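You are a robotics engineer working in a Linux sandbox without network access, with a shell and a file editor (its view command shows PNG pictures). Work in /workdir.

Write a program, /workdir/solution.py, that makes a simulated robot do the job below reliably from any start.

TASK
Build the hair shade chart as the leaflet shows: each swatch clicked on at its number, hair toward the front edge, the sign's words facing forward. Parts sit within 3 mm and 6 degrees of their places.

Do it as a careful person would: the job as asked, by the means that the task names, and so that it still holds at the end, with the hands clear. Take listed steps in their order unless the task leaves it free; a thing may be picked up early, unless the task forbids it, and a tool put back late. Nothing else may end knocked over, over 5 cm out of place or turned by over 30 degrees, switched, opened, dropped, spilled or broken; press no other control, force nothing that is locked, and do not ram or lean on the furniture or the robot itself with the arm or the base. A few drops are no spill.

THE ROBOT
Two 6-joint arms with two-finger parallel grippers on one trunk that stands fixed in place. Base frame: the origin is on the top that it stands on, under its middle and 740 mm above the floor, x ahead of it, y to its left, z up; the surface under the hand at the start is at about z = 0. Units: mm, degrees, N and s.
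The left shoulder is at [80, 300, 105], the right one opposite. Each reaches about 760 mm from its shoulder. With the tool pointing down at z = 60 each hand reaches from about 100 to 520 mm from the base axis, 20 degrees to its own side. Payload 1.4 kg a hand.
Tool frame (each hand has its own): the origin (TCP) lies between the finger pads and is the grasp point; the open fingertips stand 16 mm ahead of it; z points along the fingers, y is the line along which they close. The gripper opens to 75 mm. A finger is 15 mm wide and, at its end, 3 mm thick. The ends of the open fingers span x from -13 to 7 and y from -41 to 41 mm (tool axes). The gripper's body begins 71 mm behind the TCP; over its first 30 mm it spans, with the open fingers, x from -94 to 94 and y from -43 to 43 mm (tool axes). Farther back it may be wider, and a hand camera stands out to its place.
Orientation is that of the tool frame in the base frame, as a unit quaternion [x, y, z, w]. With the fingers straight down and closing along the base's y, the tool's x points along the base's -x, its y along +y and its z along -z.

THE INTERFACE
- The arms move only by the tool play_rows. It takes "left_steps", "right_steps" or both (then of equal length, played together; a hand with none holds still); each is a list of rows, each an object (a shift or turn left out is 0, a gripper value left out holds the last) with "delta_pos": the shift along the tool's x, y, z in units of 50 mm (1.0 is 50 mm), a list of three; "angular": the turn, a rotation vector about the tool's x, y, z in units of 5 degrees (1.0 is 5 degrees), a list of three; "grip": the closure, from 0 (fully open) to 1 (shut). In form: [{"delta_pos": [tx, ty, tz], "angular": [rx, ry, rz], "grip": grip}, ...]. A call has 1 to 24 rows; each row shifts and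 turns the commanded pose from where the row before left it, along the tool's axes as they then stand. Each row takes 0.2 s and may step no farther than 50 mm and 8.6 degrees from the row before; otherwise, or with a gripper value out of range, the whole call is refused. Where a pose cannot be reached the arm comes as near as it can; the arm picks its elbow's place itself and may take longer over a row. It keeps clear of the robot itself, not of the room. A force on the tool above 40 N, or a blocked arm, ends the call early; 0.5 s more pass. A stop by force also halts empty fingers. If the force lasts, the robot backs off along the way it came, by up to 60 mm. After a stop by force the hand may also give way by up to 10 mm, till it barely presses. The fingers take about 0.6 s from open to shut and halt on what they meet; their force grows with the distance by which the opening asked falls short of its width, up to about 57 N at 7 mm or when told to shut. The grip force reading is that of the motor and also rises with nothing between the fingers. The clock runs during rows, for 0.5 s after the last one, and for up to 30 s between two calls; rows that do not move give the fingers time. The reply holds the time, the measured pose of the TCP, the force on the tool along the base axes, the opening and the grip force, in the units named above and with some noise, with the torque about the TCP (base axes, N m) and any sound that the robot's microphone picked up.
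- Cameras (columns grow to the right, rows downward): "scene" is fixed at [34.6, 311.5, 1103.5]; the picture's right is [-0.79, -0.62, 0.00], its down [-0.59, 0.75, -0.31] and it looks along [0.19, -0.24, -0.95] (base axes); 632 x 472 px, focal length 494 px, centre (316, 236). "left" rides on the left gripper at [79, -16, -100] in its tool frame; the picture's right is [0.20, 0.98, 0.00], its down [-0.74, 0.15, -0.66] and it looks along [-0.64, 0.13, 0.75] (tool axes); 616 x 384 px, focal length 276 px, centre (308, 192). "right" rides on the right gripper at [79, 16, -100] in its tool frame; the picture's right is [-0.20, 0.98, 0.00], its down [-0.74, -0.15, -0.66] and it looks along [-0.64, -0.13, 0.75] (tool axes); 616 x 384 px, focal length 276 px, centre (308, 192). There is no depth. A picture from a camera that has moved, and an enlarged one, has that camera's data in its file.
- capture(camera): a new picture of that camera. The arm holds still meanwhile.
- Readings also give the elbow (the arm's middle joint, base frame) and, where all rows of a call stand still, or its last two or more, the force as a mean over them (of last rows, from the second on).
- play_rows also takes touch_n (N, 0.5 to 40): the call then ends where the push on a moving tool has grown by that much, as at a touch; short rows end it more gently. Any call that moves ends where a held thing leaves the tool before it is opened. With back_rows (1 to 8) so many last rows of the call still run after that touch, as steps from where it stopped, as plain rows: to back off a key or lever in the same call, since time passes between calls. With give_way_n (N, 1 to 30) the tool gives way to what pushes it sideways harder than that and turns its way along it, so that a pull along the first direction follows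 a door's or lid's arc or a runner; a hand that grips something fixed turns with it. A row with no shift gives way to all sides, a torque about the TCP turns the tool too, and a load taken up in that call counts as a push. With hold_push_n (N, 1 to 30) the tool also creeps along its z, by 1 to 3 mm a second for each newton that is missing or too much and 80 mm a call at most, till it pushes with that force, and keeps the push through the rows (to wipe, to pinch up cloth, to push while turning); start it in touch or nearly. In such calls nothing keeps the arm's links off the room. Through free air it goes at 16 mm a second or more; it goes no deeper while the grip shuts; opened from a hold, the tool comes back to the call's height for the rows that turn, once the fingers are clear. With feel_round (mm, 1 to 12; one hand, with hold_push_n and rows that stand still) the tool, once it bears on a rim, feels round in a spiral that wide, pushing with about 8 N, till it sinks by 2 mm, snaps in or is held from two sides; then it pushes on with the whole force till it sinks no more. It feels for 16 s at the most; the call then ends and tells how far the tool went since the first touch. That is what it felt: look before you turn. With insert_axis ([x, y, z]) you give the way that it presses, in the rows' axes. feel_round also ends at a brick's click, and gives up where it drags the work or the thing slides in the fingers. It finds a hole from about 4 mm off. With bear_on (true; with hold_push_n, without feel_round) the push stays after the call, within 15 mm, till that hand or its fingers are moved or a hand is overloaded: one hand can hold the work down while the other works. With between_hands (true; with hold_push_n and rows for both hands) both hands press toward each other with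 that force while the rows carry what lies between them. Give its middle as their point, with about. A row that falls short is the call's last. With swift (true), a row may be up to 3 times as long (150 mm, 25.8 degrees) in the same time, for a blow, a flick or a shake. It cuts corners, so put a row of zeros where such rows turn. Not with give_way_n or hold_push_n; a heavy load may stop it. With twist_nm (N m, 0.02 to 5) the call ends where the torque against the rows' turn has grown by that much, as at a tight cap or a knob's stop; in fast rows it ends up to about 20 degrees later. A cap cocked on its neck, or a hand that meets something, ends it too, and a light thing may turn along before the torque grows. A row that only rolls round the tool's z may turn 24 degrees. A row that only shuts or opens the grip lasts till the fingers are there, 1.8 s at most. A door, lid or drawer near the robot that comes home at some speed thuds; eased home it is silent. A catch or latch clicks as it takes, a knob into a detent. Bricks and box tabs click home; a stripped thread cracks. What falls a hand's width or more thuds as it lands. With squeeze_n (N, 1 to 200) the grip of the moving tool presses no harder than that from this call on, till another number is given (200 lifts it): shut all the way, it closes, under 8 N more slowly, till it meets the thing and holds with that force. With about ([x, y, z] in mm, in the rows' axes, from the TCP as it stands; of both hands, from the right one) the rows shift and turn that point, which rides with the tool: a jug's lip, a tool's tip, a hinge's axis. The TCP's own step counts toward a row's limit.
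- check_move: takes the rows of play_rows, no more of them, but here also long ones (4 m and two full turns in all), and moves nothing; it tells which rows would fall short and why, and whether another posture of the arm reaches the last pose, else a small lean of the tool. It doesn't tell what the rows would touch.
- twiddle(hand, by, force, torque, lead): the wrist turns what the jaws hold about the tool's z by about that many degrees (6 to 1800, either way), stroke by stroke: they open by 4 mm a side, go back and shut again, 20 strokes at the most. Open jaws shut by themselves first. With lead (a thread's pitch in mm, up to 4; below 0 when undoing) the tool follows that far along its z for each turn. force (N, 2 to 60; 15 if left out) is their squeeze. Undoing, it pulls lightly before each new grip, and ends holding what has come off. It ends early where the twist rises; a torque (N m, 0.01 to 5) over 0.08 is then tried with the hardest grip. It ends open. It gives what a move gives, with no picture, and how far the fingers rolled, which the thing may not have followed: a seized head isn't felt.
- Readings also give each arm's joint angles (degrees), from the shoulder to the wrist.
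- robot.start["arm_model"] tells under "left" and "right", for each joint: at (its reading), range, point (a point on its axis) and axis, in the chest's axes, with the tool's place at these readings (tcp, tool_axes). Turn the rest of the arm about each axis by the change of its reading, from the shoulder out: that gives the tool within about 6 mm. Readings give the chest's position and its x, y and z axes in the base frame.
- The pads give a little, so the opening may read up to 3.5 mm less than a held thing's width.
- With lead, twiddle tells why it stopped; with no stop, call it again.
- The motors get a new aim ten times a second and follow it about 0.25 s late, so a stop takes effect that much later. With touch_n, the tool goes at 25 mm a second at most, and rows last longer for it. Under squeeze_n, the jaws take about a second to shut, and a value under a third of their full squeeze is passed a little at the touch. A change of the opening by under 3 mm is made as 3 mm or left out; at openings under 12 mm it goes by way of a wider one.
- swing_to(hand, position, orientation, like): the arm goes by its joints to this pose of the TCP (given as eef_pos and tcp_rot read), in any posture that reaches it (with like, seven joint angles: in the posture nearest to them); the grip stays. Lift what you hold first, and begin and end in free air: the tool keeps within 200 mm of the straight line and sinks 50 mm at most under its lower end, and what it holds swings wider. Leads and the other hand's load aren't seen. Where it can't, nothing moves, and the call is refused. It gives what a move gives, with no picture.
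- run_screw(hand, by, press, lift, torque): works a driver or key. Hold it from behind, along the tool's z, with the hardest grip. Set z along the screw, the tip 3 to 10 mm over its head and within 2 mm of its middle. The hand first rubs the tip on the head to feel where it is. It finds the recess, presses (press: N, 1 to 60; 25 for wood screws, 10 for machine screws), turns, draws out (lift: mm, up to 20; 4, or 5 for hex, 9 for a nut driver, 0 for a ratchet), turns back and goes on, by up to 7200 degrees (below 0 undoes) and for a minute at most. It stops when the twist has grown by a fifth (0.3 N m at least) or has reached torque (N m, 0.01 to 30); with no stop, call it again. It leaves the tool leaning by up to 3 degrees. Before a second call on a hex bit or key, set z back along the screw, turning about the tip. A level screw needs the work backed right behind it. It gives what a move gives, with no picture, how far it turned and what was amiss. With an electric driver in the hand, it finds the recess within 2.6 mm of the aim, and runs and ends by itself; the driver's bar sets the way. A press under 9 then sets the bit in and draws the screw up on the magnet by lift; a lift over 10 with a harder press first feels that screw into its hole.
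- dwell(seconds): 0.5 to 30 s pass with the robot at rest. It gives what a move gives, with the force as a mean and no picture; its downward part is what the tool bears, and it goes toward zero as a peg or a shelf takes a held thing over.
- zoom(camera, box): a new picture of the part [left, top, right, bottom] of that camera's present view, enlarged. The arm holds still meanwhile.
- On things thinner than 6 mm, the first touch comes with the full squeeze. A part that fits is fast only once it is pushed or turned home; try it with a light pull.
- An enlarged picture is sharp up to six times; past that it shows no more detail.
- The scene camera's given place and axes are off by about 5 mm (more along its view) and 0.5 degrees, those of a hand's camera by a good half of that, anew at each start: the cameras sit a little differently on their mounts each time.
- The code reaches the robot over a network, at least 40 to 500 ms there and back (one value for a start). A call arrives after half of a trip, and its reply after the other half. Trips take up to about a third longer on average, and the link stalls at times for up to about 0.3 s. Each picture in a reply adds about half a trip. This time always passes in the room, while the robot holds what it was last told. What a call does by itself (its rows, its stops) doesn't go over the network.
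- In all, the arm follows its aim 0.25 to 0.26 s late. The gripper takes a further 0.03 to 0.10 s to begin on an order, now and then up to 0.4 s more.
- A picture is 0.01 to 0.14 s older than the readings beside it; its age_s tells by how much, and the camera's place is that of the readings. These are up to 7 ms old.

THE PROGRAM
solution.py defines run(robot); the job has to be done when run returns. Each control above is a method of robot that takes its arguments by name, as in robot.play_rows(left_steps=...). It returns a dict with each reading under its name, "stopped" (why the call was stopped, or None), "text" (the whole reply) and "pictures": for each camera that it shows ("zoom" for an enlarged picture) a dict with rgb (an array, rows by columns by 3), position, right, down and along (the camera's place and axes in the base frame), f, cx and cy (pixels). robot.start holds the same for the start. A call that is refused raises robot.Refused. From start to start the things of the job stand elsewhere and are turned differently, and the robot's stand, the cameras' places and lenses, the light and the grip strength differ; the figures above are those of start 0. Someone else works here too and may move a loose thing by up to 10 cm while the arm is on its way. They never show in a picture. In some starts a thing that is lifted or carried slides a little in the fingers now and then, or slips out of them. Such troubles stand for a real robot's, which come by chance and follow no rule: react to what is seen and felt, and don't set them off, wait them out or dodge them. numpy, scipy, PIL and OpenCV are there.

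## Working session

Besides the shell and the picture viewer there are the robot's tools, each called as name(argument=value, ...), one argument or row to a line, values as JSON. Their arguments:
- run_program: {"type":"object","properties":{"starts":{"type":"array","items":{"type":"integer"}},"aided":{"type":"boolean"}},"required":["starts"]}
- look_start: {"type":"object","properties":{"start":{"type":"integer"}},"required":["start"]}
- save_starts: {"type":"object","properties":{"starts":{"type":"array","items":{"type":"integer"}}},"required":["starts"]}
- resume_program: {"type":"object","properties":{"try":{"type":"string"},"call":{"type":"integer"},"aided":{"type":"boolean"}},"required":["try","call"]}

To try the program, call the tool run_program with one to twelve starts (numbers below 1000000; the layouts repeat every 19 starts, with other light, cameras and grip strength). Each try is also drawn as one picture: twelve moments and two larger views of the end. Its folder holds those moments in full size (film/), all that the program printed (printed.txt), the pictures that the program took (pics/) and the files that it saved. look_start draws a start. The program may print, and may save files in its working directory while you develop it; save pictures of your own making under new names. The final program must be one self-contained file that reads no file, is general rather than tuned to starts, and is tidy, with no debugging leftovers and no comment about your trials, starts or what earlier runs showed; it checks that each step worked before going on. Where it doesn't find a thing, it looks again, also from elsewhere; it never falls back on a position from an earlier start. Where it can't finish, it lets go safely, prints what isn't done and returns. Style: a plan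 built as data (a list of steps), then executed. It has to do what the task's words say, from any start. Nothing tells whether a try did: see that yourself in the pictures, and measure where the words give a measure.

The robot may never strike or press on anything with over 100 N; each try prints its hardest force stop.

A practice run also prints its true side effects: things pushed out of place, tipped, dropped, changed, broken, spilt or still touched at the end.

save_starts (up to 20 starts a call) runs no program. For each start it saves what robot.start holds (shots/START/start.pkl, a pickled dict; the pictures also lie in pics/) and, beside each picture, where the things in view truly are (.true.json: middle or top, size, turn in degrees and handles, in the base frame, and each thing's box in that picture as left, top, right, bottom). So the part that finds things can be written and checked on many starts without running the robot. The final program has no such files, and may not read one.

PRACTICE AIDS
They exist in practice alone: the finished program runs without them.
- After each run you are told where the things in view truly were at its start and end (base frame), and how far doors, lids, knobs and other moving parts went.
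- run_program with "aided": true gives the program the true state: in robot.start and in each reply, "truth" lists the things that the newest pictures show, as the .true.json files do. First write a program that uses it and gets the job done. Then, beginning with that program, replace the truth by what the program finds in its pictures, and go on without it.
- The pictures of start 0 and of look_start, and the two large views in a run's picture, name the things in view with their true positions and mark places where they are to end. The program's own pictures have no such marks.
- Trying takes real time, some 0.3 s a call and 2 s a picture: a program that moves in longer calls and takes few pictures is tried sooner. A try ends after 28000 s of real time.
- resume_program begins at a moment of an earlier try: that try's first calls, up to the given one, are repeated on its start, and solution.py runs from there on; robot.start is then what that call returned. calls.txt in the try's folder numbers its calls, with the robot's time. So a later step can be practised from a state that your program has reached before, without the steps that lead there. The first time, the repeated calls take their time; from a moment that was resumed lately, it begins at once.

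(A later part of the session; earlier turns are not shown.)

```bash
cd /workdir && cat src/f_arm.py src/g_plan.py
```

```text
# ---------------------------------------------------------------- the arms

PINCH = np.array([-1, 0, 11])
# A finger's sections from its tip on: z, x from, x to, thickness.
FINGER = np.array([(16, -3, 5, 3), (13, -9, 7.4, 3), (6, -14, 7.4, 3.4), (-4.5, -21, 7, 4), (-18, -30, 8, 8.5),
                   (-32, -40, 9, 13), (-45, -49, 10.3, 17), (-65, -62, 16, 26)])
BODY = np.vstack([grid(np.linspace(-94, 94, 10), np.linspace(-45, 45, 6), [-71]), grid([-94, -50, 0], [-58, 58], [-71, -100]),
                  grid([60, 85, 108], [-40, -20, 0, 20, 40], [-78, -120]), grid([-85, -5], [-40, 0, 40], [-170, -260])])
REST, PARKED = np.array([-35, 0, 95, 65, 90, 0.0]), np.array([-135, 35, 45, 80, 90, 0.0])
STIFFNESS = np.radians([80, 80, 80, 10, 10, 10]) * 1000
SLACK, LAG = np.array([0.3, 0.35, 0.35, 0.5, 0.5, 0.5]), np.array([0.12, 0.33, 0.33, 0.28, 0.25, 0.2])


def finger_points(width):
    return np.vstack([grid(np.linspace(x0, x1, 4), [s * width / 2, s * (width / 2 + thick)], [z])
                      for s in (-1, 1) for z, x0, x1, thick in FINGER])


def finger_shape(width):
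    outline = ([(10.3, 17.1, -45), (7, 4, -4.5), (7.4, 3, 12)], [(5.1, 0, 16), (-2.9, 0, 16)], [(-8.9, 0, 13), (-40, 0, -32)])
    return Shape([], soft=[(0, 1, 0, 1, -301, -300)], step=1.5,
                 lines=[([(x, s * (width / 2 + y), z) for x, y, z in line], (1, 0, 0)) for s in (-1, 1) for line in outline])


class Chain:
    """Kinematics of an arm with six joints: turn, three bends, a sideways bend and roll."""

    def __init__(self, model, chest):
        q, self.limits, P = (np.delete(np.array(model[key], float), 2, 0) for key in ("at", "range", "point"))
        P += chest
        self.side, self.foot = np.sign(model["axis"][0][2]), np.r_[P[0, :2], 0]
        r, _, z = ((P - self.foot) @ Rz(self.side * q[0])).T
        plane = z + 1j * r
        self.shoulder, self.upper, self.fore = plane[1], abs(plane[2] - plane[1]), abs(plane[3] - plane[2])
        self.kink = np.degrees(np.angle(plane[3] - plane[2])) - q[1] - q[2]
        self.wrist = ((plane[4] - plane[3]) / np.exp(1j * np.radians(q[1:4].sum()))).real
        self.tip = np.zeros(3)
        self.tip = app(inv(self.fk(q)), np.add(model["tcp"], chest))

    def joints(self, q):
        """Shoulder, elbow and the two wrist points."""
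        slope = np.radians(np.cumsum(q[..., 1:4], -1) + (0, self.kink, 0))
        links = np.exp(1j * slope) * (self.upper, self.fore, self.wrist)
        plane = self.shoulder + np.cumsum(np.concatenate([0 * links[..., :1], links], -1), -1)
        turn = np.radians(self.side * q[..., :1])
        return self.foot + np.stack([plane.imag * np.cos(turn), plane.imag * np.sin(turn), plane.real], -1)

    def fk(self, q):
        arm = np.stack([self.side * q[..., 0], q[..., 1:4].sum(-1), self.side * (q[..., 4] - 90)], -1)
        roll = Rotation.from_rotvec(self.side * q[..., 5:] * UP, degrees=True)
        T = np.tile(np.eye(4), q.shape[:-1] + (1, 1))
        T[..., :3, :3] = (Rotation.from_euler("ZYX", arm, degrees=True) * roll).as_matrix()
        T[..., :3, 3] = self.joints(q)[..., 3, :] + T[..., :3, :3] @ self.tip
        return T

    def ik(self, T):
        """Joint angles for poses. Out of reach, the elbow comes out straight."""
        R = T[..., :3, :3]
        x, y, z = np.moveaxis(T[..., :3, 3] - R @ self.tip - self.foot, -1, 0)
        turn = np.arctan2(y, x)
        c, s = np.cos(turn)[..., None], np.sin(turn)[..., None]
        out, across = c * R[..., 0, :] + s * R[..., 1, :], c * R[..., 1, :] - s * R[..., 0, :]
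        pitch = np.arctan2(out[..., 2], R[..., 2, 2]) % (2 * np.pi)
        span = z + 1j * np.hypot(x, y) - self.wrist * np.exp(1j * pitch) - self.shoulder
        bend = np.arccos(np.clip((abs(span) ** 2 - self.upper ** 2 - self.fore ** 2) / (2 * self.upper * self.fore), -1, 1))
        lift, elbow = np.angle(span / (self.upper + self.fore * np.exp(1j * bend))), bend - np.radians(self.kink)
        return np.degrees(np.stack([self.side * turn, lift, elbow, pitch - lift - elbow,
                                    np.pi / 2 - self.side * np.arcsin(np.clip(across[..., 2], -1, 1)),
                                    self.side * np.arctan2(across[..., 0], across[..., 1])], -1))

    def room(self, q):
        """Degrees left to the nearest joint limit; a nearly straight elbow counts as one."""
        return np.minimum(np.minimum(q - self.limits[:, 0], self.limits[:, 1] - q).min(-1), (q[..., 2] + self.kink - 10) / 3)

    def jacobian(self, q):
        """The tool's twist, in its own axes, for a degree of each joint."""
        return np.array([to_twist(T) for T in inv(self.fk(q)) @ self.fk(q + 0.01 * np.eye(6))]).T / 0.01


class Correction:
    """Where the tool truly is for given joint readings, learnt from pictures by a Kalman filter.

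    The state holds the stand's offset, each joint's offset and sag, and a smooth remainder at the tool.
    """

    WAVES = 40

    def __init__(self, chain):
        rng = np.random.default_rng(0)
        self.chain, self.phases = chain, rng.uniform(0, 2 * np.pi, self.WAVES)
        self.waves = rng.normal(size=(self.WAVES, 6)) / (25, 30, 50, 40, 40, 70)
        sigma = np.r_[10, 10, 2, 0.3, 0.3, 0.6, np.tile([1.8, 0.4, 0.4, 0.4, 0.4], 6), 1, 1, 1, 0.3, 0.3, 0.3,
                      np.tile([1.5, 1.5, 1, 0.3, 0.3, 0.3], self.WAVES) * np.sqrt(2 / self.WAVES)]
        self.x, self.P = np.zeros(len(sigma)), np.diag(sigma ** 2)

    def terms(self, q):
        loads = np.r_[1, np.sin(np.radians(np.r_[np.cumsum(q[1:4]), q[4] - 90]))]
        return loads, np.r_[1, np.cos(self.waves @ q + self.phases)]

    def errors(self, q):
        loads, waves = self.terms(q)
        return from_twist(self.x[:6]), self.x[6:36].reshape(6, 5) @ loads, from_twist(waves @ self.x[36:].reshape(-1, 6))

    def tool(self, q):
        stand, offsets, rest = self.errors(q)
        return stand @ self.chain.fk(q + offsets) @ rest

    def readings(self, T, near):
        """The joint readings that go with true poses, taking the errors as they are near some readings."""
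        stand, offsets, rest = self.errors(near)
        return self.chain.ik(inv(stand) @ T @ inv(rest)) - offsets

    def slopes(self, q):
        T, (loads, waves) = self.tool(q), self.terms(q)
        stand = np.array([to_twist(inv(T) @ from_twist(d) @ T) for d in 0.01 * np.eye(6)]).T / 0.01
        return np.c_[stand, np.kron(self.chain.jacobian(q + self.errors(q)[1]), loads), np.kron(waves, np.eye(6))]

    def doubt(self, q):
        H = self.slopes(q)
        return H @ self.P @ H.T

    def learn(self, q, T, cov):
        before, noise = self.x, 4 * cov + np.diag([0.4, 0.4, 0.4, 0.12, 0.12, 0.12]) ** 2
        for _ in range(2):
            H = self.slopes(q)
            gain = self.P @ H.T @ inv(H @ self.P @ H.T + noise)
            self.x = before + gain @ (to_twist(inv(self.tool(q)) @ T) + H @ (self.x - before))
        self.P = self.P - gain @ H @ self.P


class Setback(Exception):
    """A move did not do what it should."""


class Link:
    """The robot, with its latest readings, how often it was stopped and whether a click was last heard to hold."""

    def __init__(self, robot):
        self.robot, self.state, self.stops, self.clicked = robot, robot.start, 0, False

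    def call(self, name, **arguments):
        try:
            reply = getattr(self.robot, name)(**arguments)
        except self.robot.Refused as refusal:
            raise Setback(f"{name} was refused: {refusal}") from refusal
        called(name, arguments, reply)  #D
        if "left_eef_pos" in reply:
            self.state = reply
        self.stops += bool(reply.get("stopped"))
        snapped, popped = (str(reply.get("heard")).rfind(sound) for sound in ("snap", "pop"))
        if snapped != popped:
            self.clicked = snapped > popped
        return reply

    def picture(self, camera, box=None):
        if box is None:
            return self.call("capture", camera=camera)["pictures"][camera]
        return self.call("zoom", camera=camera, box=[float(b) for b in box])["pictures"]["zoom"]


class Arm:
    """One arm. Joint angles are always as read; poses of the tool are always true ones."""

    def __init__(self, link, hand):
        self.link, self.hand = link, hand
        self.chain = Chain(link.state["arm_model"][hand], link.state["chest position"])
        self.correction, self.fix = Correction(self.chain), np.eye(4)
        self.aim, self.droop, self.anchored = self.q, np.zeros(6), None
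        self.held = self.hold = self.first_hold = self.taken_at = None
        view = View(link.state["pictures"][hand])
        view.T = inv(self.read_pose) @ view.T
        fingers = fit([view], [(finger_shape(self.width), np.eye(4))], shift(*view.T[:3, 3]), (2.5, 2.5, 2.5, 0.15, 0.15, 0.15))
        self.mount = inv(fingers.move) @ view.T if fingers.score > 0.5 else view.T

    def reading(self, name):
        return np.array(self.link.state[f"{self.hand}_{name}"], float)

    @property
    def read_pose(self):
        return pose(Rotation.from_quat(self.reading("tcp_rot")).as_matrix(), self.reading("eef_pos"))

    @property
    def q(self):
        return self.chain.ik(self.read_pose)

    @property
    def width(self):
        return float(self.reading("gripper_width"))

    @property
    def tool(self):
        return self.correction.tool(self.q) @ self.fix

    def angles(self, T):
        q = self.q
        for _ in range(3):
            q = self.correction.readings(T @ inv(self.fix), q)
        return q

    def push(self, force, at):
        """How far the joints' aims must lead for a force at a point."""
        T = self.tool
        wrench = np.r_[force @ T[:3, :3], np.degrees(1) ** -1 * np.cross(at - T[:3, 3], force) @ T[:3, :3]]
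        return np.degrees(self.chain.jacobian(self.q).T @ wrench) / STIFFNESS

    def anchor(self):
        """Rows are steps from the commanded pose, which a stop shifts. This sets it to a known one again."""
        if self.anchored != self.link.stops:
            q = self.q
            self.link.call("swing_to", hand=self.hand, position=list(self.reading("eef_pos")),
                           orientation=list(self.reading("tcp_rot")), like=list(self.reading("joint angles")))
            self.aim, self.droop, self.anchored = q, np.zeros(6), self.link.stops

    def play(self, path, width=None):
        """Plays one row for each set of joint angles."""
        limits = self.chain.limits + (0.5, -0.5)
        limits[2, 0] = 5 - self.chain.kink
        aims = [self.aim]
        for q in np.clip(np.array(path) + self.droop, *limits.T):
            distance, angle = gap(self.chain.fk(aims[-1]), self.chain.fk(q))
            aims += list(np.linspace(aims[-1], q, int(max(distance / 48, angle / 8.3)) + 2)[1:])
        poses = self.chain.fk(np.array(aims))
        rows = [{"delta_pos": list(x[:3] / 50), "angular": list(x[3:] / 5)} for x in map(to_twist, inv(poses[:-1]) @ poses[1:])]
        if width is not None:
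            rows[0]["grip"] = float(np.clip(1 - width / 75, 0, 1))
        for first in range(0, len(rows), 24):
            stopped = self.link.call("play_rows", **{self.hand + "_steps": rows[first:first + 24]})["stopped"]
            if stopped:
                self.aim = self.q
                raise Setback(stopped)
        self.aim = aims[-1]

    def paced(self, corners, speed):
        """Rows through some sets of joint angles, at a share of the top speed, with a soft start and end."""
        corners = [self.aim - self.droop] + list(corners)
        fine = np.vstack([np.linspace(a, b, 20) for a, b in zip(corners, corners[1:])])
        poses = self.chain.fk(fine)
        steps = inv(poses[:-1]) @ poses[1:]
        turns = np.degrees(Rotation.from_matrix(steps[:, :3, :3]).magnitude())
        effort = np.r_[0, np.cumsum(np.maximum(norm(steps[:, :3, 3]) / 47, turns / 8.1) + 1e-6)] / speed
        count = np.arange(int(effort[-1] + 2.7))
        marks = np.cumsum(np.minimum(1, 0.37 * (1 + np.minimum(count, count[::-1]))))
        return np.array([np.interp(marks / marks[-1] * effort[-1], effort, joint) for joint in fine.T]).T

    def shaken(self, q):
        """Rows that sway round some joint angles less and less, which leaves no joint stuck by friction."""
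        return q + np.outer([1, -0.8, 0.62, -0.48, 0.36, -0.26, 0.17, -0.09, 0], 1.7 * SLACK * (1, 1, -1, 1, 1, 1))

    def straight(self, poses, speed):
        """Rows along straight lines through some poses, each joint's aim leading by what its friction takes."""
        poses = [self.correction.tool(self.aim - self.droop) @ self.fix, *poses]
        path = self.paced([self.angles(between(A, B, s)) for A, B in zip(poses, poses[1:]) for s in (1 / 3, 2 / 3, 1)], speed)
        trends = itertools.accumulate(np.diff([self.q, *path], axis=0), lambda trend, step: np.clip(trend + step / 0.4, -1, 1),
                                      initial=np.zeros(6))
        return path + LAG * np.array(list(trends))[1:]

    def glide(self, T, speed=0.25, width=None):
        self.play(self.straight([T], speed), width)

    def settle(self, *poses, width=None):
        """Brings the tool to a pose nearby, by way of others, as closely as its friction allows."""
        q = self.angles(poses[-1])
        path = self.straight(poses, 0.22)[:-1] if gap(self.tool, poses[-1])[0] > 5 else []
        self.play([*path, *self.shaken(q)], width)
        note("   settle", to_twist(inv(poses[-1]) @ self.tool), q - self.q, self.droop)  #D
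        if gap(self.tool, poses[-1])[0] > 8:
            self.anchored = None
            raise Setback("the hand is held up")
        miss = q - self.q
        self.droop = np.clip(self.droop + 0.8 * miss - 0.45 * np.clip(miss, -0.25, 0.25), -1.2, 1.2)

    def grip(self, width):
        self.play([self.aim - self.droop] * 2, width)

    def view(self):
        """A picture of the hand's camera with the gripper masked."""
        view, T = View(self.link.picture(self.hand)), self.tool
        view.T = T @ self.mount
        for finger in np.split(finger_points(self.width), 2):
            view.cover(app(T, finger[:32]), 3)
            view.cover(app(T, finger[24:]), 4)
        view.cover(app(T, grid([-94, 5], [-60, 60], [-66, -80])), 5)
        return view


# ---------------------------------------------------------------- what is where, and how to move it

ROBOT = Shape([], soft=[block(0, 0, 116, 116, 0, 70), block(0, 0, 80, 80, 0, 1000)]
              + [block(60, y, *size) for y in (-300, 300) for size in ((110, 110, 0, 170), (90, 220, 0, 20))])
HOLDER = Shape([], soft=[block(0, y, 30, 16, 0, 14) for y in (-70, 70)])
HOVER = 30


class World:
    def __init__(self, parts):
        self.base, self.leaflet, self.trays = Base("base"), Leaflet("leaflet"), [Tray("left tray"), Tray("right tray")]
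        self.parts, self.things = parts, [self.base, *self.trays, self.leaflet, *parts]
        self.fixtures = [(ROBOT, np.eye(4))]

    def shapes(self, things=None, without=None):
        return [(t.shape, t.T) for t in (self.things if things is None else things) if t.T is not None and t is not without]

    def loose(self):
        return [part for part in self.parts if not part.seated]

    def chart(self):
        return [self.base] + [part for part in self.parts if part.seated]

    def floor(self):
        return Relief(self.shapes(self.trays + self.chart()))

    def relief(self, without=None):
        return Relief(self.shapes(without=without) + self.fixtures)

    def seat(self, thing):
        return self.base.T @ thing.seat

    def in_place(self, thing):
        return thing.T is not None and np.all(np.less(gap(thing.T, self.seat(thing)), (4.5, 7)))

    def way_in(self, thing):
        """The poses that a part passes on its way to its seat, from where it first hovers."""
        poses = self.base.T @ np.concatenate([entry.poses for entry in thing.entries])
        return [shift(-2, 0, 10) @ poses[0], *poses]


class Grips:
    """Ways to hold a thing: the tool's poses in its frame, the widths between the fingers and what each costs."""

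    def __init__(self, poses, widths, costs):
        self.poses, self.widths, self.costs = np.array(poses), np.array(widths), np.array(costs)

    @classmethod
    def of(cls, thing):
        rows = []
        for (point, axis, width), sign, angle in itertools.product(thing.pinches, (1, -1), np.arange(0, 360, thing.grip_step)):
            y = sign * np.eye(3)[axis]
            z = rotv(y * np.radians(angle)) @ np.eye(3)[axis - 1]
            R = np.c_[np.cross(y, z), y, z]
            rows.append((pose(R, point - R @ PINCH), width, norm(np.subtract(point, thing.pinches[0][0])) / 150))
        return cls(*zip(*rows))

    def rate(self, arm, T, others, relief):
        """What it costs an arm to hold the thing at a pose, and to reach some others, in each way; infinite where it can't."""
        cost = np.full(len(self.poses), np.inf)
        tools = T @ self.poses
        ok = np.flatnonzero((tools[:, 2, 2] < -0.3) & (np.abs(tools[:, 2, 1]) < 0.6))
        near = np.clip(arm.chain.ik(pose(Ry(-15) @ DOWN, T[:3, 3])), *arm.chain.limits.T)
        q = arm.correction.readings(np.array([T, *others])[:, None] @ self.poses[ok], near)
        room = arm.chain.room(q).min(0)
        ok, q, room = ok[room > 2], q[0, room > 2], room[room > 2]
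        if not len(ok):
            return cost
        tools = tools[ok]
        fingers = finger_points(2) + np.multiply.outer(self.widths[ok] / 2, np.sign(finger_points(2)) * (0, 1, 0))
        fingers[:, 1::2, 1] += 3.5 * np.sign(fingers[:, 1::2, 1])
        fingers, body = app(tools, fingers), app(tools, BODY)
        tight, close, wide = (relief.clearance(fingers, margin) for margin in (1, 4, 10))
        above = relief.clearance(body, 10)
        lever = norm((arm.chain.joints(q)[:, 2] - app(tools, PINCH[None])[:, 0])[:, :2])
        value = (self.costs[ok] + 0.08 * np.maximum(0, 8 - room) + (lever / 190) ** 2 + 0.02 * np.maximum(0, q[:, 0] - 70)
                 + 0.25 * (close < 0) + 0.1 * (wide < 0) + 0.02 * np.maximum(0, 20 - above))
        cost[ok] = np.where((tight > 0) & (above > 7), value, np.inf)
        return cost


class Move:
    """Taking a thing with one arm and grip, and setting it down at a pose."""

    def __init__(self, cost, arm, grip, width, target, final):
        self.cost, self.arm, self.grip, self.width, self.target, self.final = cost, arm, grip, width, target, final


def headroom(thing, T, tool):
    """How far a tool at a thing must rise for its fingers to pass over it."""
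    return max(HOVER, app(T, thing.shape.corners)[:, 2].max() - app(tool, PINCH)[2] + 16)


def resting_places(thing, rests, relief):
    """Free, level poses at which a thing can be set down to be taken anew, with their costs."""
    spots = grid(np.arange(110, 520, 12), np.arange(-520, 620, 12))
    level = relief.under(spots)
    anchors = np.r_[grid([130, 330], [-440, -170, 330, 480]), [(140, -40), (140, 70), (230, -140), (330, -300), thing.T[:2, 3]]]
    places = []
    for stance, yaw in itertools.product(rests, range(0, 360, 20)):
        T = pose(Rz(yaw) @ stance)
        T[:3, 3] = -np.r_[app(T, thing.middle)[:2], app(T, thing.shape.corners)[:, 2].min()]
        size = thing.shape.hi - thing.shape.lo
        foot = app(T, grid(*(np.linspace(lo, lo + s, int(s / 16) + 2) for lo, s in zip(thing.shape.lo, size))))
        foot = spots[:, None] + foot[foot[:, 2] < 0.1, :2]
        free = ((relief.under(foot) == level[:, None]) & (relief.under(foot, 10) == level[:, None])).all(1) & (level < 8)
        roomy = (relief.under(foot, 18) == level[:, None]).all(1)
        if free.any():
            for k in np.unique((norm(spots - anchors[:, None]) + 1e6 * ~free + 40 * ~roomy).argmin(1)):
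                places.append((shift(*spots[k], level[k]) @ T, 0.1 * ~roomy[k] + norm(spots[k] - thing.T[:2, 3]) / 3000))
    return places


def next_move(world, arms, thing):
    """The first move of the cheapest way to a thing's seat, by way of resting places if need be."""
    relief, grips, seat = world.relief(thing), Grips.of(thing), world.seat(thing)

    def rate(T, others=None):
        return np.concatenate([grips.rate(arm, T, others or [shift(z=HOVER) @ T], relief) for arm in arms])

    def move(costs, targets):
        row, column = np.unravel_index(costs.argmin(), costs.shape)
        hand, k = divmod(column, len(grips.poses))
        return Move(costs.min(), arms[hand], grips.poses[k], grips.widths[k], targets[row], row == 0)

    taking, seating = rate(thing.T), rate(seat, world.way_in(thing))
    best = move((taking + seating)[None], [seat])
    for rests in thing.rests[:1], thing.rests:
        if not best.cost > taking.min() + thing.rest_fee + (0.2 if len(rests) == 1 else 1.8):
            break
        places = resting_places(thing, rests, relief)
        fees = np.array([thing.rest_fee + fee for _, fee in places]).reshape(-1, 1)
        there = np.array([rate(T) for T, _ in places]).reshape(len(places), len(seating))
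        from_grip = seating
        for _ in range(4):
            from_place = fees + (there + from_grip).min(1, keepdims=True)
            from_grip = np.minimum(from_grip, (there + from_place).min(0, initial=np.inf))
        best = move(taking + np.vstack([seating, there + from_place]), [seat] + [T for T, _ in places])
    return best if np.isfinite(best.cost) else None


def route(arm, goal, relief, width):
    """Joint angles to pass through, so that the hand and its load stay above everything on the way."""
    points = np.vstack([finger_points(arm.width), finger_points(width), BODY])
    if arm.held:
        points = np.vstack([points] + [app(arm.hold, coat(box, 0, 14)[:, :3]) for box in arm.held.shape.boxes])
    ends, options = np.array([arm.aim - arm.droop, goal]), []
    stand, offsets, rest = arm.correction.errors(goal)
    for tuck, rise in [*itertools.product([0], (0, 2.5, 5, 8, 12, 17)), *itertools.product((0.4, 1), (5, 15, 25))]:
        corners = ends + tuck * (REST - ends) * (0, 1, 1, 1, 1, 0) - rise * np.eye(6)[1]
        free = relief.clearance(app(stand @ arm.chain.fk(np.linspace(*corners, 40) + offsets) @ rest, points), 10)
        options.append((min((free - 13 * np.minimum(1, 0.3 + 3 * np.sin(np.linspace(0, np.pi, 40)))).min(), 0), corners))
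    return [*max(options, key=lambda option: option[0])[1], goal]
```

```bash
cd /workdir && cat src/h_eyes.py src/e_find.py
```

```text
# ---------------------------------------------------------------- looking


def around(point, radius):
    return np.clip(point[:2] + radius * np.array([[-1], [1]]), *TABLE)


class Eyes:
    """Keeps the world up to date from the scene camera and the hands' cameras."""

    ZOOM = 3

    def __init__(self, link, arms, world):
        self.link, self.arms, self.world = link, arms, world
        self.levelling, self.scene = None, None

    def scene_view(self, area):
        """An enlarged picture of an area from the scene camera, with the arms masked."""
        whole, corners = self.link.picture("scene"), grid(*area.T, [0, 80])
        view = View(whole)
        tile = view.size / self.ZOOM
        uv = view.project(grid(*np.linspace(*area, 20).T, [0, 80]))
        uv = np.clip(uv, 1, view.size - 1)
        cells = np.unique((uv - uv.min(0)) // tile, axis=0)
        starts = np.minimum(uv.min(0) + cells * tile, view.size - tile)
        view = View(stitch(whole, [self.link.picture("scene", np.r_[start, start + tile]) for start in starts], self.ZOOM))
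        if self.levelling is not None:
            view.T = self.levelling @ view.T
        for arm in self.arms:
            joints = np.vstack([arm.chain.foot, arm.chain.joints(arm.q)])
            for a, b in zip(joints, joints[1:]):
                view.cover(np.vstack([end + grid(*[[-35, 35]] * 3) for end in (a, b)]))
            view.cover(app(arm.tool, np.vstack([BODY, finger_points(arm.width)])))
        return view.around(corners)

    def find(self, view, thing, area, floor, doubt=0.0):
        """Looks for a thing in a view and notes its pose if the evidence is enough."""
        seen = search(view, thing, area, floor, self.world.shapes(self.world.parts, thing))
        note("  find", thing.name, seen.T[:3, 3], round(yaw_of(seen.T)), round(tilt_of(seen.T)), np.array([seen.paint, seen.edges, seen.marks]))  #D
        if seen.score > thing.proof + doubt:
            thing.clues = []
            thing.seen_at(seen.T, seen.view)
        return seen.score > thing.proof + doubt

    def confirm(self, view, thing, T):
        """Whether the scene camera shows a thing at about a pose. A loose thing's pose follows if it has crept."""
        seen = Sighting(view, thing, T, (2, 2, 0, 0, 0, 1.5), self.world.shapes(self.world.parts, thing))
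        note("  confirm", thing.name, seen.fit.twist, np.array([seen.paint, seen.edges, seen.marks]))  #D
        there = seen.score > thing.proof - 0.15
        if there and not thing.seated:
            thing.T = seen.T if max(gap(seen.T, T)) > 2 else T
        return there

    def check_chart(self, view):
        """Follows the base if it has moved, and takes back the seats of parts that aren't seen in them."""
        world, base = self.world, self.world.base
        found = fit([view], world.shapes(world.chart()), base.T, (3, 3, 0, 0, 0, 1))
        note("  chart", found.twist, round(found.score, 2), found.count)  #D
        if found.score > 0.4:
            base.T = found.move @ base.T
        elif not self.find(view, base, around(base.T[:3, 3], 130), Relief([]), -0.25):
            return
        for part in world.chart()[1:]:
            part.T = world.seat(part)
        for part in world.chart()[1:]:
            part.seated = self.confirm(view, part, part.T)
        snap("chart", view, world.shapes())  #D

    def survey(self):
        """Finds everything from the scene camera."""
        world, view, table = self.world, self.scene_view(TABLE), Relief([])
        if self.levelling is None:
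            if not self.find(view, world.base, TABLE, table):
                raise Setback("the base is not to be seen")
            self.levelling = inv(fit([view], world.shapes([world.base]), world.base.T, (5, 5, 9, 0, 0, 0.5)).move)
            view.T = self.levelling @ view.T
        else:
            self.check_chart(view)
        self.scene = view.around(grid(*TABLE.T, [0, 80]))
        for thing, place in zip([*world.trays, world.leaflet], ((0, 330, 0), (0, -330, 0), (280, 0, 0))):
            if thing.T is None or not self.confirm(view, thing, thing.T):
                self.find(view, thing, around(app(world.base.T, place), 240), table)
        missing = [part for part in world.parts if not part.seated and (part.T is None or not self.confirm(view, part, part.T))]
        floor = world.floor()
        for thing in sorted([world.leaflet, *world.parts], key=missing.count):
            if self.find(view, thing, TABLE, floor) if thing in missing else thing.T is not None and not isinstance(thing, Strip):
                view.cover(app(thing.T, thing.shape.corners), 0)
        snap("survey", self.scene, world.shapes())  #D

    def roughly_align(self, view, tool, doubt):
        """The tool's pose at which its camera's picture agrees best with the scene camera's."""
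        rng = np.random.default_rng(0)
        uv = rng.uniform(20, view.size - 20, (1500, 2))
        P = view.onto(uv[view.shows(uv)], 10)
        P[:, 2] = self.world.relief().under(P)
        P = P[(P[:, 2] < 30) & ((P[:, :2] > TABLE[0]) & (P[:, :2] < TABLE[1])).all(1) & self.scene.shows(self.scene.project(P))]
        root = np.linalg.cholesky(doubt)

        def misses(x, known, seen):
            uv = view.project(app(tool @ inv(from_twist(root @ x)) @ inv(tool), P))
            seen = view.colours(uv, seen)
            return np.r_[((seen - seen.mean(0)) / seen.std() - (known - known.mean(0)) / known.std()).ravel(), x]

        def slopes(x, *pair):
            return np.array([misses(x + d, *pair) - misses(x - d, *pair) for d in 0.03 * np.eye(6)]).T / 0.06

        seeds = [np.zeros(6), *rng.normal(size=(300, 6))]
        for blur in (8, 4, 2):
            known, seen = (cv2.GaussianBlur(v.soft, (0, 0), blur * v.f / np.median(norm(P - v.T[:3, 3]))) for v in (self.scene, view))
            pair = self.scene.colours(self.scene.project(P), known), seen
            seeds = sorted(seeds, key=lambda x: np.abs(misses(x, *pair)).sum())[:blur // 2]
            seeds = [least_squares(misses, x, slopes, args=pair, loss="cauchy", f_scale=0.4, max_nfev=15).x for x in seeds]
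        note("  rough", root @ seeds[0])  #D
        return tool @ from_twist(root @ seeds[0])

    def look(self, arm, at_chart=False):
        """Takes a picture with a hand's camera, and learns from known things in it where the hand truly is."""
        arm.fix = np.eye(4)
        view, tool, doubt = arm.view(), arm.tool, arm.correction.doubt(arm.q)
        sigma = np.sqrt(np.diag(doubt)) + (0.8, 0.8, 0.8, 0.2, 0.2, 0.2)
        if norm(sigma[:3]) > 9 or norm(sigma[3:]) > 2.5:
            tool = self.roughly_align(view, tool, doubt)
            view.T, sigma = tool @ arm.mount, np.minimum(sigma, (3, 3, 3, 0.8, 0.8, 0.8))
        behind = copy.copy(view)
        behind.covered = view.covered.copy()
        for box in arm.held.shape.boxes if arm.held else ():
            behind.cover(app(tool @ arm.hold, grid(*box)), 3)
        landmarks = self.world.chart() if at_chart else self.world.things
        others = self.world.shapes([part for part in self.world.parts if part not in landmarks], arm.held)
        for widen in (1, 2.5):
            found = fit([behind], self.world.shapes(landmarks, arm.held), tool, widen * sigma, others, int(600 * widen ** 2), 3)
            note("  look", arm.hand, at_chart, found.twist, "sigma", widen * sigma, round(found.score, 2), found.count)  #D
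            view.placed = found.score > 0.3 + 1 / np.sqrt(found.count + 1)
            if view.placed:
                tool = inv(found.move) @ tool
                arm.correction.learn(arm.q, tool, found.cov)
                arm.fix = inv(arm.correction.tool(arm.q)) @ tool
                break
        view.T = arm.tool @ arm.mount
        return view

    def examine(self, view, thing):
        """Refines a loose thing's pose from a hand's view, or finds it nearby, or else marks it as lost."""
        world, floor = self.world, self.world.floor()
        outline = app(thing.T, thing.shape.corners)
        sink, lean = (0.8, 1) if np.ptp(np.r_[floor.under(outline), floor.under(outline, 4)]) < 1 else (2.5, 3)
        seen = Sighting(view, thing, thing.T, (2.5, 2.5, sink, lean, lean, 2.5), world.shapes(world.chart() + world.loose(), thing),
                        tries=1000)
        note("  lying", thing.name, seen.fit.twist, np.array([seen.paint, seen.edges, seen.marks]))  #D
        snap("lying", view, world.shapes(without=thing), [(thing.shape, seen.T)])  #D
        if seen.score - 0.5 * seen.paint < 0.78:
            if not self.find(view, thing, around(thing.T[:3, 3], 130), floor, 0.1):
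                thing.T = None
            return
        kin = [part for part in world.loose() if type(part) is type(thing)]
        likest = max(kin, key=lambda part: sum(seen.looks_like(part)) + 0.15 * (part is thing))
        if likest is not thing:
            note("  IT IS", likest.name)  #D
            thing.T = likest.T if likest.T is not None and gap(likest.T, seen.T)[0] > 15 else None
        likest.seen_at(seen.T, seen.view)

    def in_hand(self, view, arm):
        """Refines how the held thing sits between the fingers, where it may have slid."""
        thing, tool = arm.held, arm.tool
        T, axes = tool @ arm.first_hold, tool @ shift(*PINCH)
        seen = Sighting(view, thing, T, (1.5, 0.5, 1, 0.4, 1, 0.4), axes=axes)
        note("  in hand", thing.name, seen.fit.twist, np.array([seen.paint, seen.edges, seen.marks]))  #D
        if seen.edges < 0.62:
            slid = Sighting(view, thing, T, (5, 0.5, 5, 0.5, 12, 0.5), axes=axes, tries=1500)
            note("  slid?", thing.name, slid.fit.twist, np.array([slid.paint, slid.edges, slid.marks]))  #D
            if slid.score > seen.score + 0.15:
                seen, arm.first_hold = slid, inv(tool) @ slid.T
        snap("held", view, self.world.shapes(without=thing), [(thing.shape, seen.T)])  #D
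        if seen.edges < 0.35:
            raise Setback("it is not seen between the fingers")
        arm.hold = inv(tool) @ seen.T


# ---------------------------------------------------------------- finding things

TABLE = np.array([[70, -600], [660, 680]])


class Relief:
    """The height of the table and of some (shape, pose) pairs on it, in cells of a millimetre."""

    ORIGIN, SIZE = np.array([-100, -700]), np.array([900, 1450])

    def __init__(self, parts):
        heights = np.zeros(self.SIZE, np.float32)
        for shape, T in parts:
            for box in shape.boxes:
                corners = app(T, grid(*box))
                cells = corners[:, :2] - self.ORIGIN
                lo = np.clip(cells.min(0), 0, self.SIZE - 1).astype(int)
                hi = np.clip(cells.max(0) + 2, lo + 1, self.SIZE).astype(int)
                mask = np.zeros(hi - lo, np.uint8)
                cv2.fillConvexPoly(mask, cv2.convexHull(np.rint(cells - lo)[:, ::-1].astype(np.int32)), 1)
                x, y = np.ogrid[lo[0]:hi[0], lo[1]:hi[1]]
                top = np.full(mask.shape, corners[:, 2].max())
                for n in (T[:3, :3] * np.sign(T[2, :3])).T[np.abs(T[2, :3]) > 0.3]:
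                    top = np.minimum(top, ((corners @ n).max() - n[:2] @ self.ORIGIN - n[0] * x - n[1] * y) / n[2])
                heights[x, y] = np.maximum(heights[x, y], top * mask)
        self.maps = {0: (10 * heights).astype(np.int16)}

    def under(self, P, margin=0):
        """The greatest height within a margin of each point."""
        if margin not in self.maps:
            self.maps[margin] = cv2.dilate(self.maps[0], cv2.getStructuringElement(cv2.MORPH_ELLIPSE, (2 * margin + 1,) * 2))
        ij = np.clip(P[..., :2] - self.ORIGIN + 0.5, 0, self.SIZE - 1).astype(int)
        return self.maps[margin][ij[..., 0], ij[..., 1]] / 10

    def clearance(self, P, margin):
        return (P[..., 2] - self.under(P, margin)).min(-1)


def rested(thing, T, floor):
    """The pose in which a level thing comes to rest on what lies under it."""
    centre = app(T, thing.middle)
    P = app(T, grid(*np.linspace(thing.shape.lo + 1e-3, thing.shape.hi - 1e-3, 9).T))
    P = P[P[:, 2] < P[:, 2].min() + 0.1]
    inner = centre[:2] + 0.92 * (P[:, :2] - centre[:2])
    plane = linprog([1, 0, 0], -np.c_[np.ones(len(P)), P[:, :2] - centre[:2]], -floor.under(inner),
                    bounds=[(None, None)] + [(-0.3, 0.3)] * 2).x
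    foot = np.r_[centre[:2], P[0, 2]]
    return pose(rotv([plane[2], -plane[1], 0]), np.r_[centre[:2], plane[0]]) @ shift(*-foot) @ T


def paint_scores(view, thing, R, p):
    """How well the colours of a picture agree with each of many poses."""
    scale = view.f / norm(p.mean(0) - view.T[:3, 3])
    toward = (unit(view.T[:3, 3] - p)[:, None] @ R)[:, 0]
    total = 0
    for colour, points in thing.paint:
        uv = view.project(points[:, :3] @ R.transpose(0, 2, 1) + p[:, None])
        like = np.where(view.shows(uv, 0), view.colours(uv, view.likeness(colour, scale)), 0.25)
        weight = np.maximum(toward @ points[:, 3:].T, 0) * np.maximum(R[:, 2] @ points[:, 3:].T, 0.35)
        total += np.sqrt(((like * weight).sum(1) + 0.004) / (weight.sum(1) + 0.01))
    return (total / len(thing.paint)) ** 2


def edge_scores(view, shape, R, p, slack):
    """How near to edges of the picture a shape's own come in each of many poses. The slack is in millimetres."""
    P, D, N1, N2, _ = np.split(np.random.default_rng(0).permutation(shape.edges)[:70], [3, 6, 9, 12], axis=1)
    uv, ahead = (view.project(Q @ R.transpose(0, 2, 1) + p[:, None]) for Q in (P, P + D))
    toward = (unit(view.T[:3, 3] - p)[:, None] @ R)[:, 0]
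    width = 1.5 + slack * view.f / norm(view.T[:3, 3] - p)[:, None]
    near = np.maximum(0, 1 - view.edge_gaps(uv, (ahead - uv)[..., ::-1] * [-1, 1]) / width)
    weight = np.maximum(toward @ N1.T, toward @ N2.T) > 0
    return (np.where(view.shows(uv), near, 0.15) * weight).sum(1) / (weight.sum(1) + 1)


def guesses(view, thing, area, stances, floor, keep):
    """Level poses within an area at which the picture has a thing's colours and edges, the best first."""
    rng = np.random.default_rng(0)
    stances = np.array(stances)
    lifts = -(thing.shape.corners @ stances.transpose(0, 2, 1))[:, :, 2].min(1)
    centre = thing.shape.boxes[0].mean(1)
    reach = norm(thing.shape.hi - thing.shape.lo) / 2
    stride = 2 + 0.08 * reach

    def poses(X):
        stance = X[:, 3].astype(int)
        R = Rotation.from_rotvec(np.outer(X[:, 2], UP), degrees=True).as_matrix() @ stances[stance]
        return R, np.c_[X[:, :2] - (R @ centre)[:, :2], lifts[stance] + floor.under(X)]

    def best_apart(X, scores, limit):
        X, kept = X[np.argsort(-scores)], []
        while len(X) and len(kept) < limit:
            kept.append(X[0])
            X = X[(norm(X[:, :2] - X[0, :2]) > 1.5 * stride) | (np.abs(wrap(X[:, 2] - X[0, 2])) > 20) | (X[:, 3] != X[0, 3])]
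        return np.array(kept)

    def proposals(colour, points, count):
        chance = view.colours(spots, view.likeness(colour, scale)).astype(float) ** 6 * view.shows(spots) + 1e-15
        uv = spots[rng.choice(len(spots), count, p=chance / chance.sum())]
        X = np.c_[view.onto(uv, 15)[:, :2], rng.uniform(-1, 1, count) * thing.swivel, rng.integers(len(stances), size=count)]
        R, p = poses(X)
        point = (R @ points[rng.integers(len(points), size=count), :3, None])[:, :, 0] + p
        X[:, :2] = np.clip(X[:, :2] + (view.onto(uv, point[:, 2:]) - point)[:, :2], *area)
        return X

    spots = view.project(np.c_[rng.uniform(*area, (100000, 2)), np.full(100000, 15)])
    scale = view.f / norm(np.r_[area.mean(0), 0] - view.T[:3, 3])
    X = np.vstack([proposals(colour, points, 8000 // len(thing.paint[:2])) for colour, points in thing.paint[:2]])
    scores = paint_scores(view, thing, *poses(X))
    for spread, parents in ((1, 16), (0.6, 12), (0.4, 6), (0.25, 3), (0.12, 2)):
        X = best_apart(X, scores, parents * keep)
        noise = rng.normal(size=(len(X), 40, 4)) * (stride, stride, np.degrees(stride / reach), 0)
        X = np.vstack([X, (X[:, None] + spread * noise).reshape(-1, 4)])
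        R, p = poses(X)
        scores = paint_scores(view, thing, R, p) + edge_scores(view, thing.shape, R, p, 0.6 * spread * stride)
    return [pose(R, p) for R, p in zip(*poses(best_apart(X, scores, keep)))]


class Sighting:
    """A thing's pose as fitted to a view, with the evidence of colours, edges and fine detail."""

    def __init__(self, view, thing, T, sigma, blockers=(), axes=None, tries=300):
        border = 3 * max(sigma[:3]) * view.f / norm(T[:3, 3] - view.T[:3, 3]) + 15
        self.view = view.around(app(T, thing.shape.corners), border)
        frame = pose(None, app(T, thing.shape.boxes[0].mean(1))) if axes is None else axes
        self.fit = fit([self.view], [(thing.shape, T)], frame, sigma, blockers, tries, 3)
        self.T, self.edges = self.fit.move @ T, self.fit.score
        self.paint, self.marks = self.looks_like(thing)
        self.score = self.paint + self.edges + 0.5 * self.marks

    def looks_like(self, thing):
        return (paint_scores(self.view, thing, self.T[None, :3, :3], self.T[None, :3, 3])[0],
                max(thing.marks(self.view, self.T @ twin) for twin in thing.twins()))


def search(view, thing, area, floor, blockers=(), keep=6):
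    """The likeliest sighting of a thing within an area."""
    found, loose = [], 1.5 + 0.012 * norm(thing.shape.hi - thing.shape.lo)
    for tried, stance in enumerate(thing.stances, 1):
        for T in guesses(view, thing, area, [stance], floor, keep):
            T = rested(thing, T, floor) if thing.pinches else T
            found.append(Sighting(view, thing, T, (loose, loose, 0, 0, 0, 14 / loose), blockers))
            if found[-1].score > thing.proof + 0.35:
                break
        if tried >= thing.usual and max(seen.score for seen in found) > thing.proof:
            break
    return max(found, key=lambda seen: seen.score)
```

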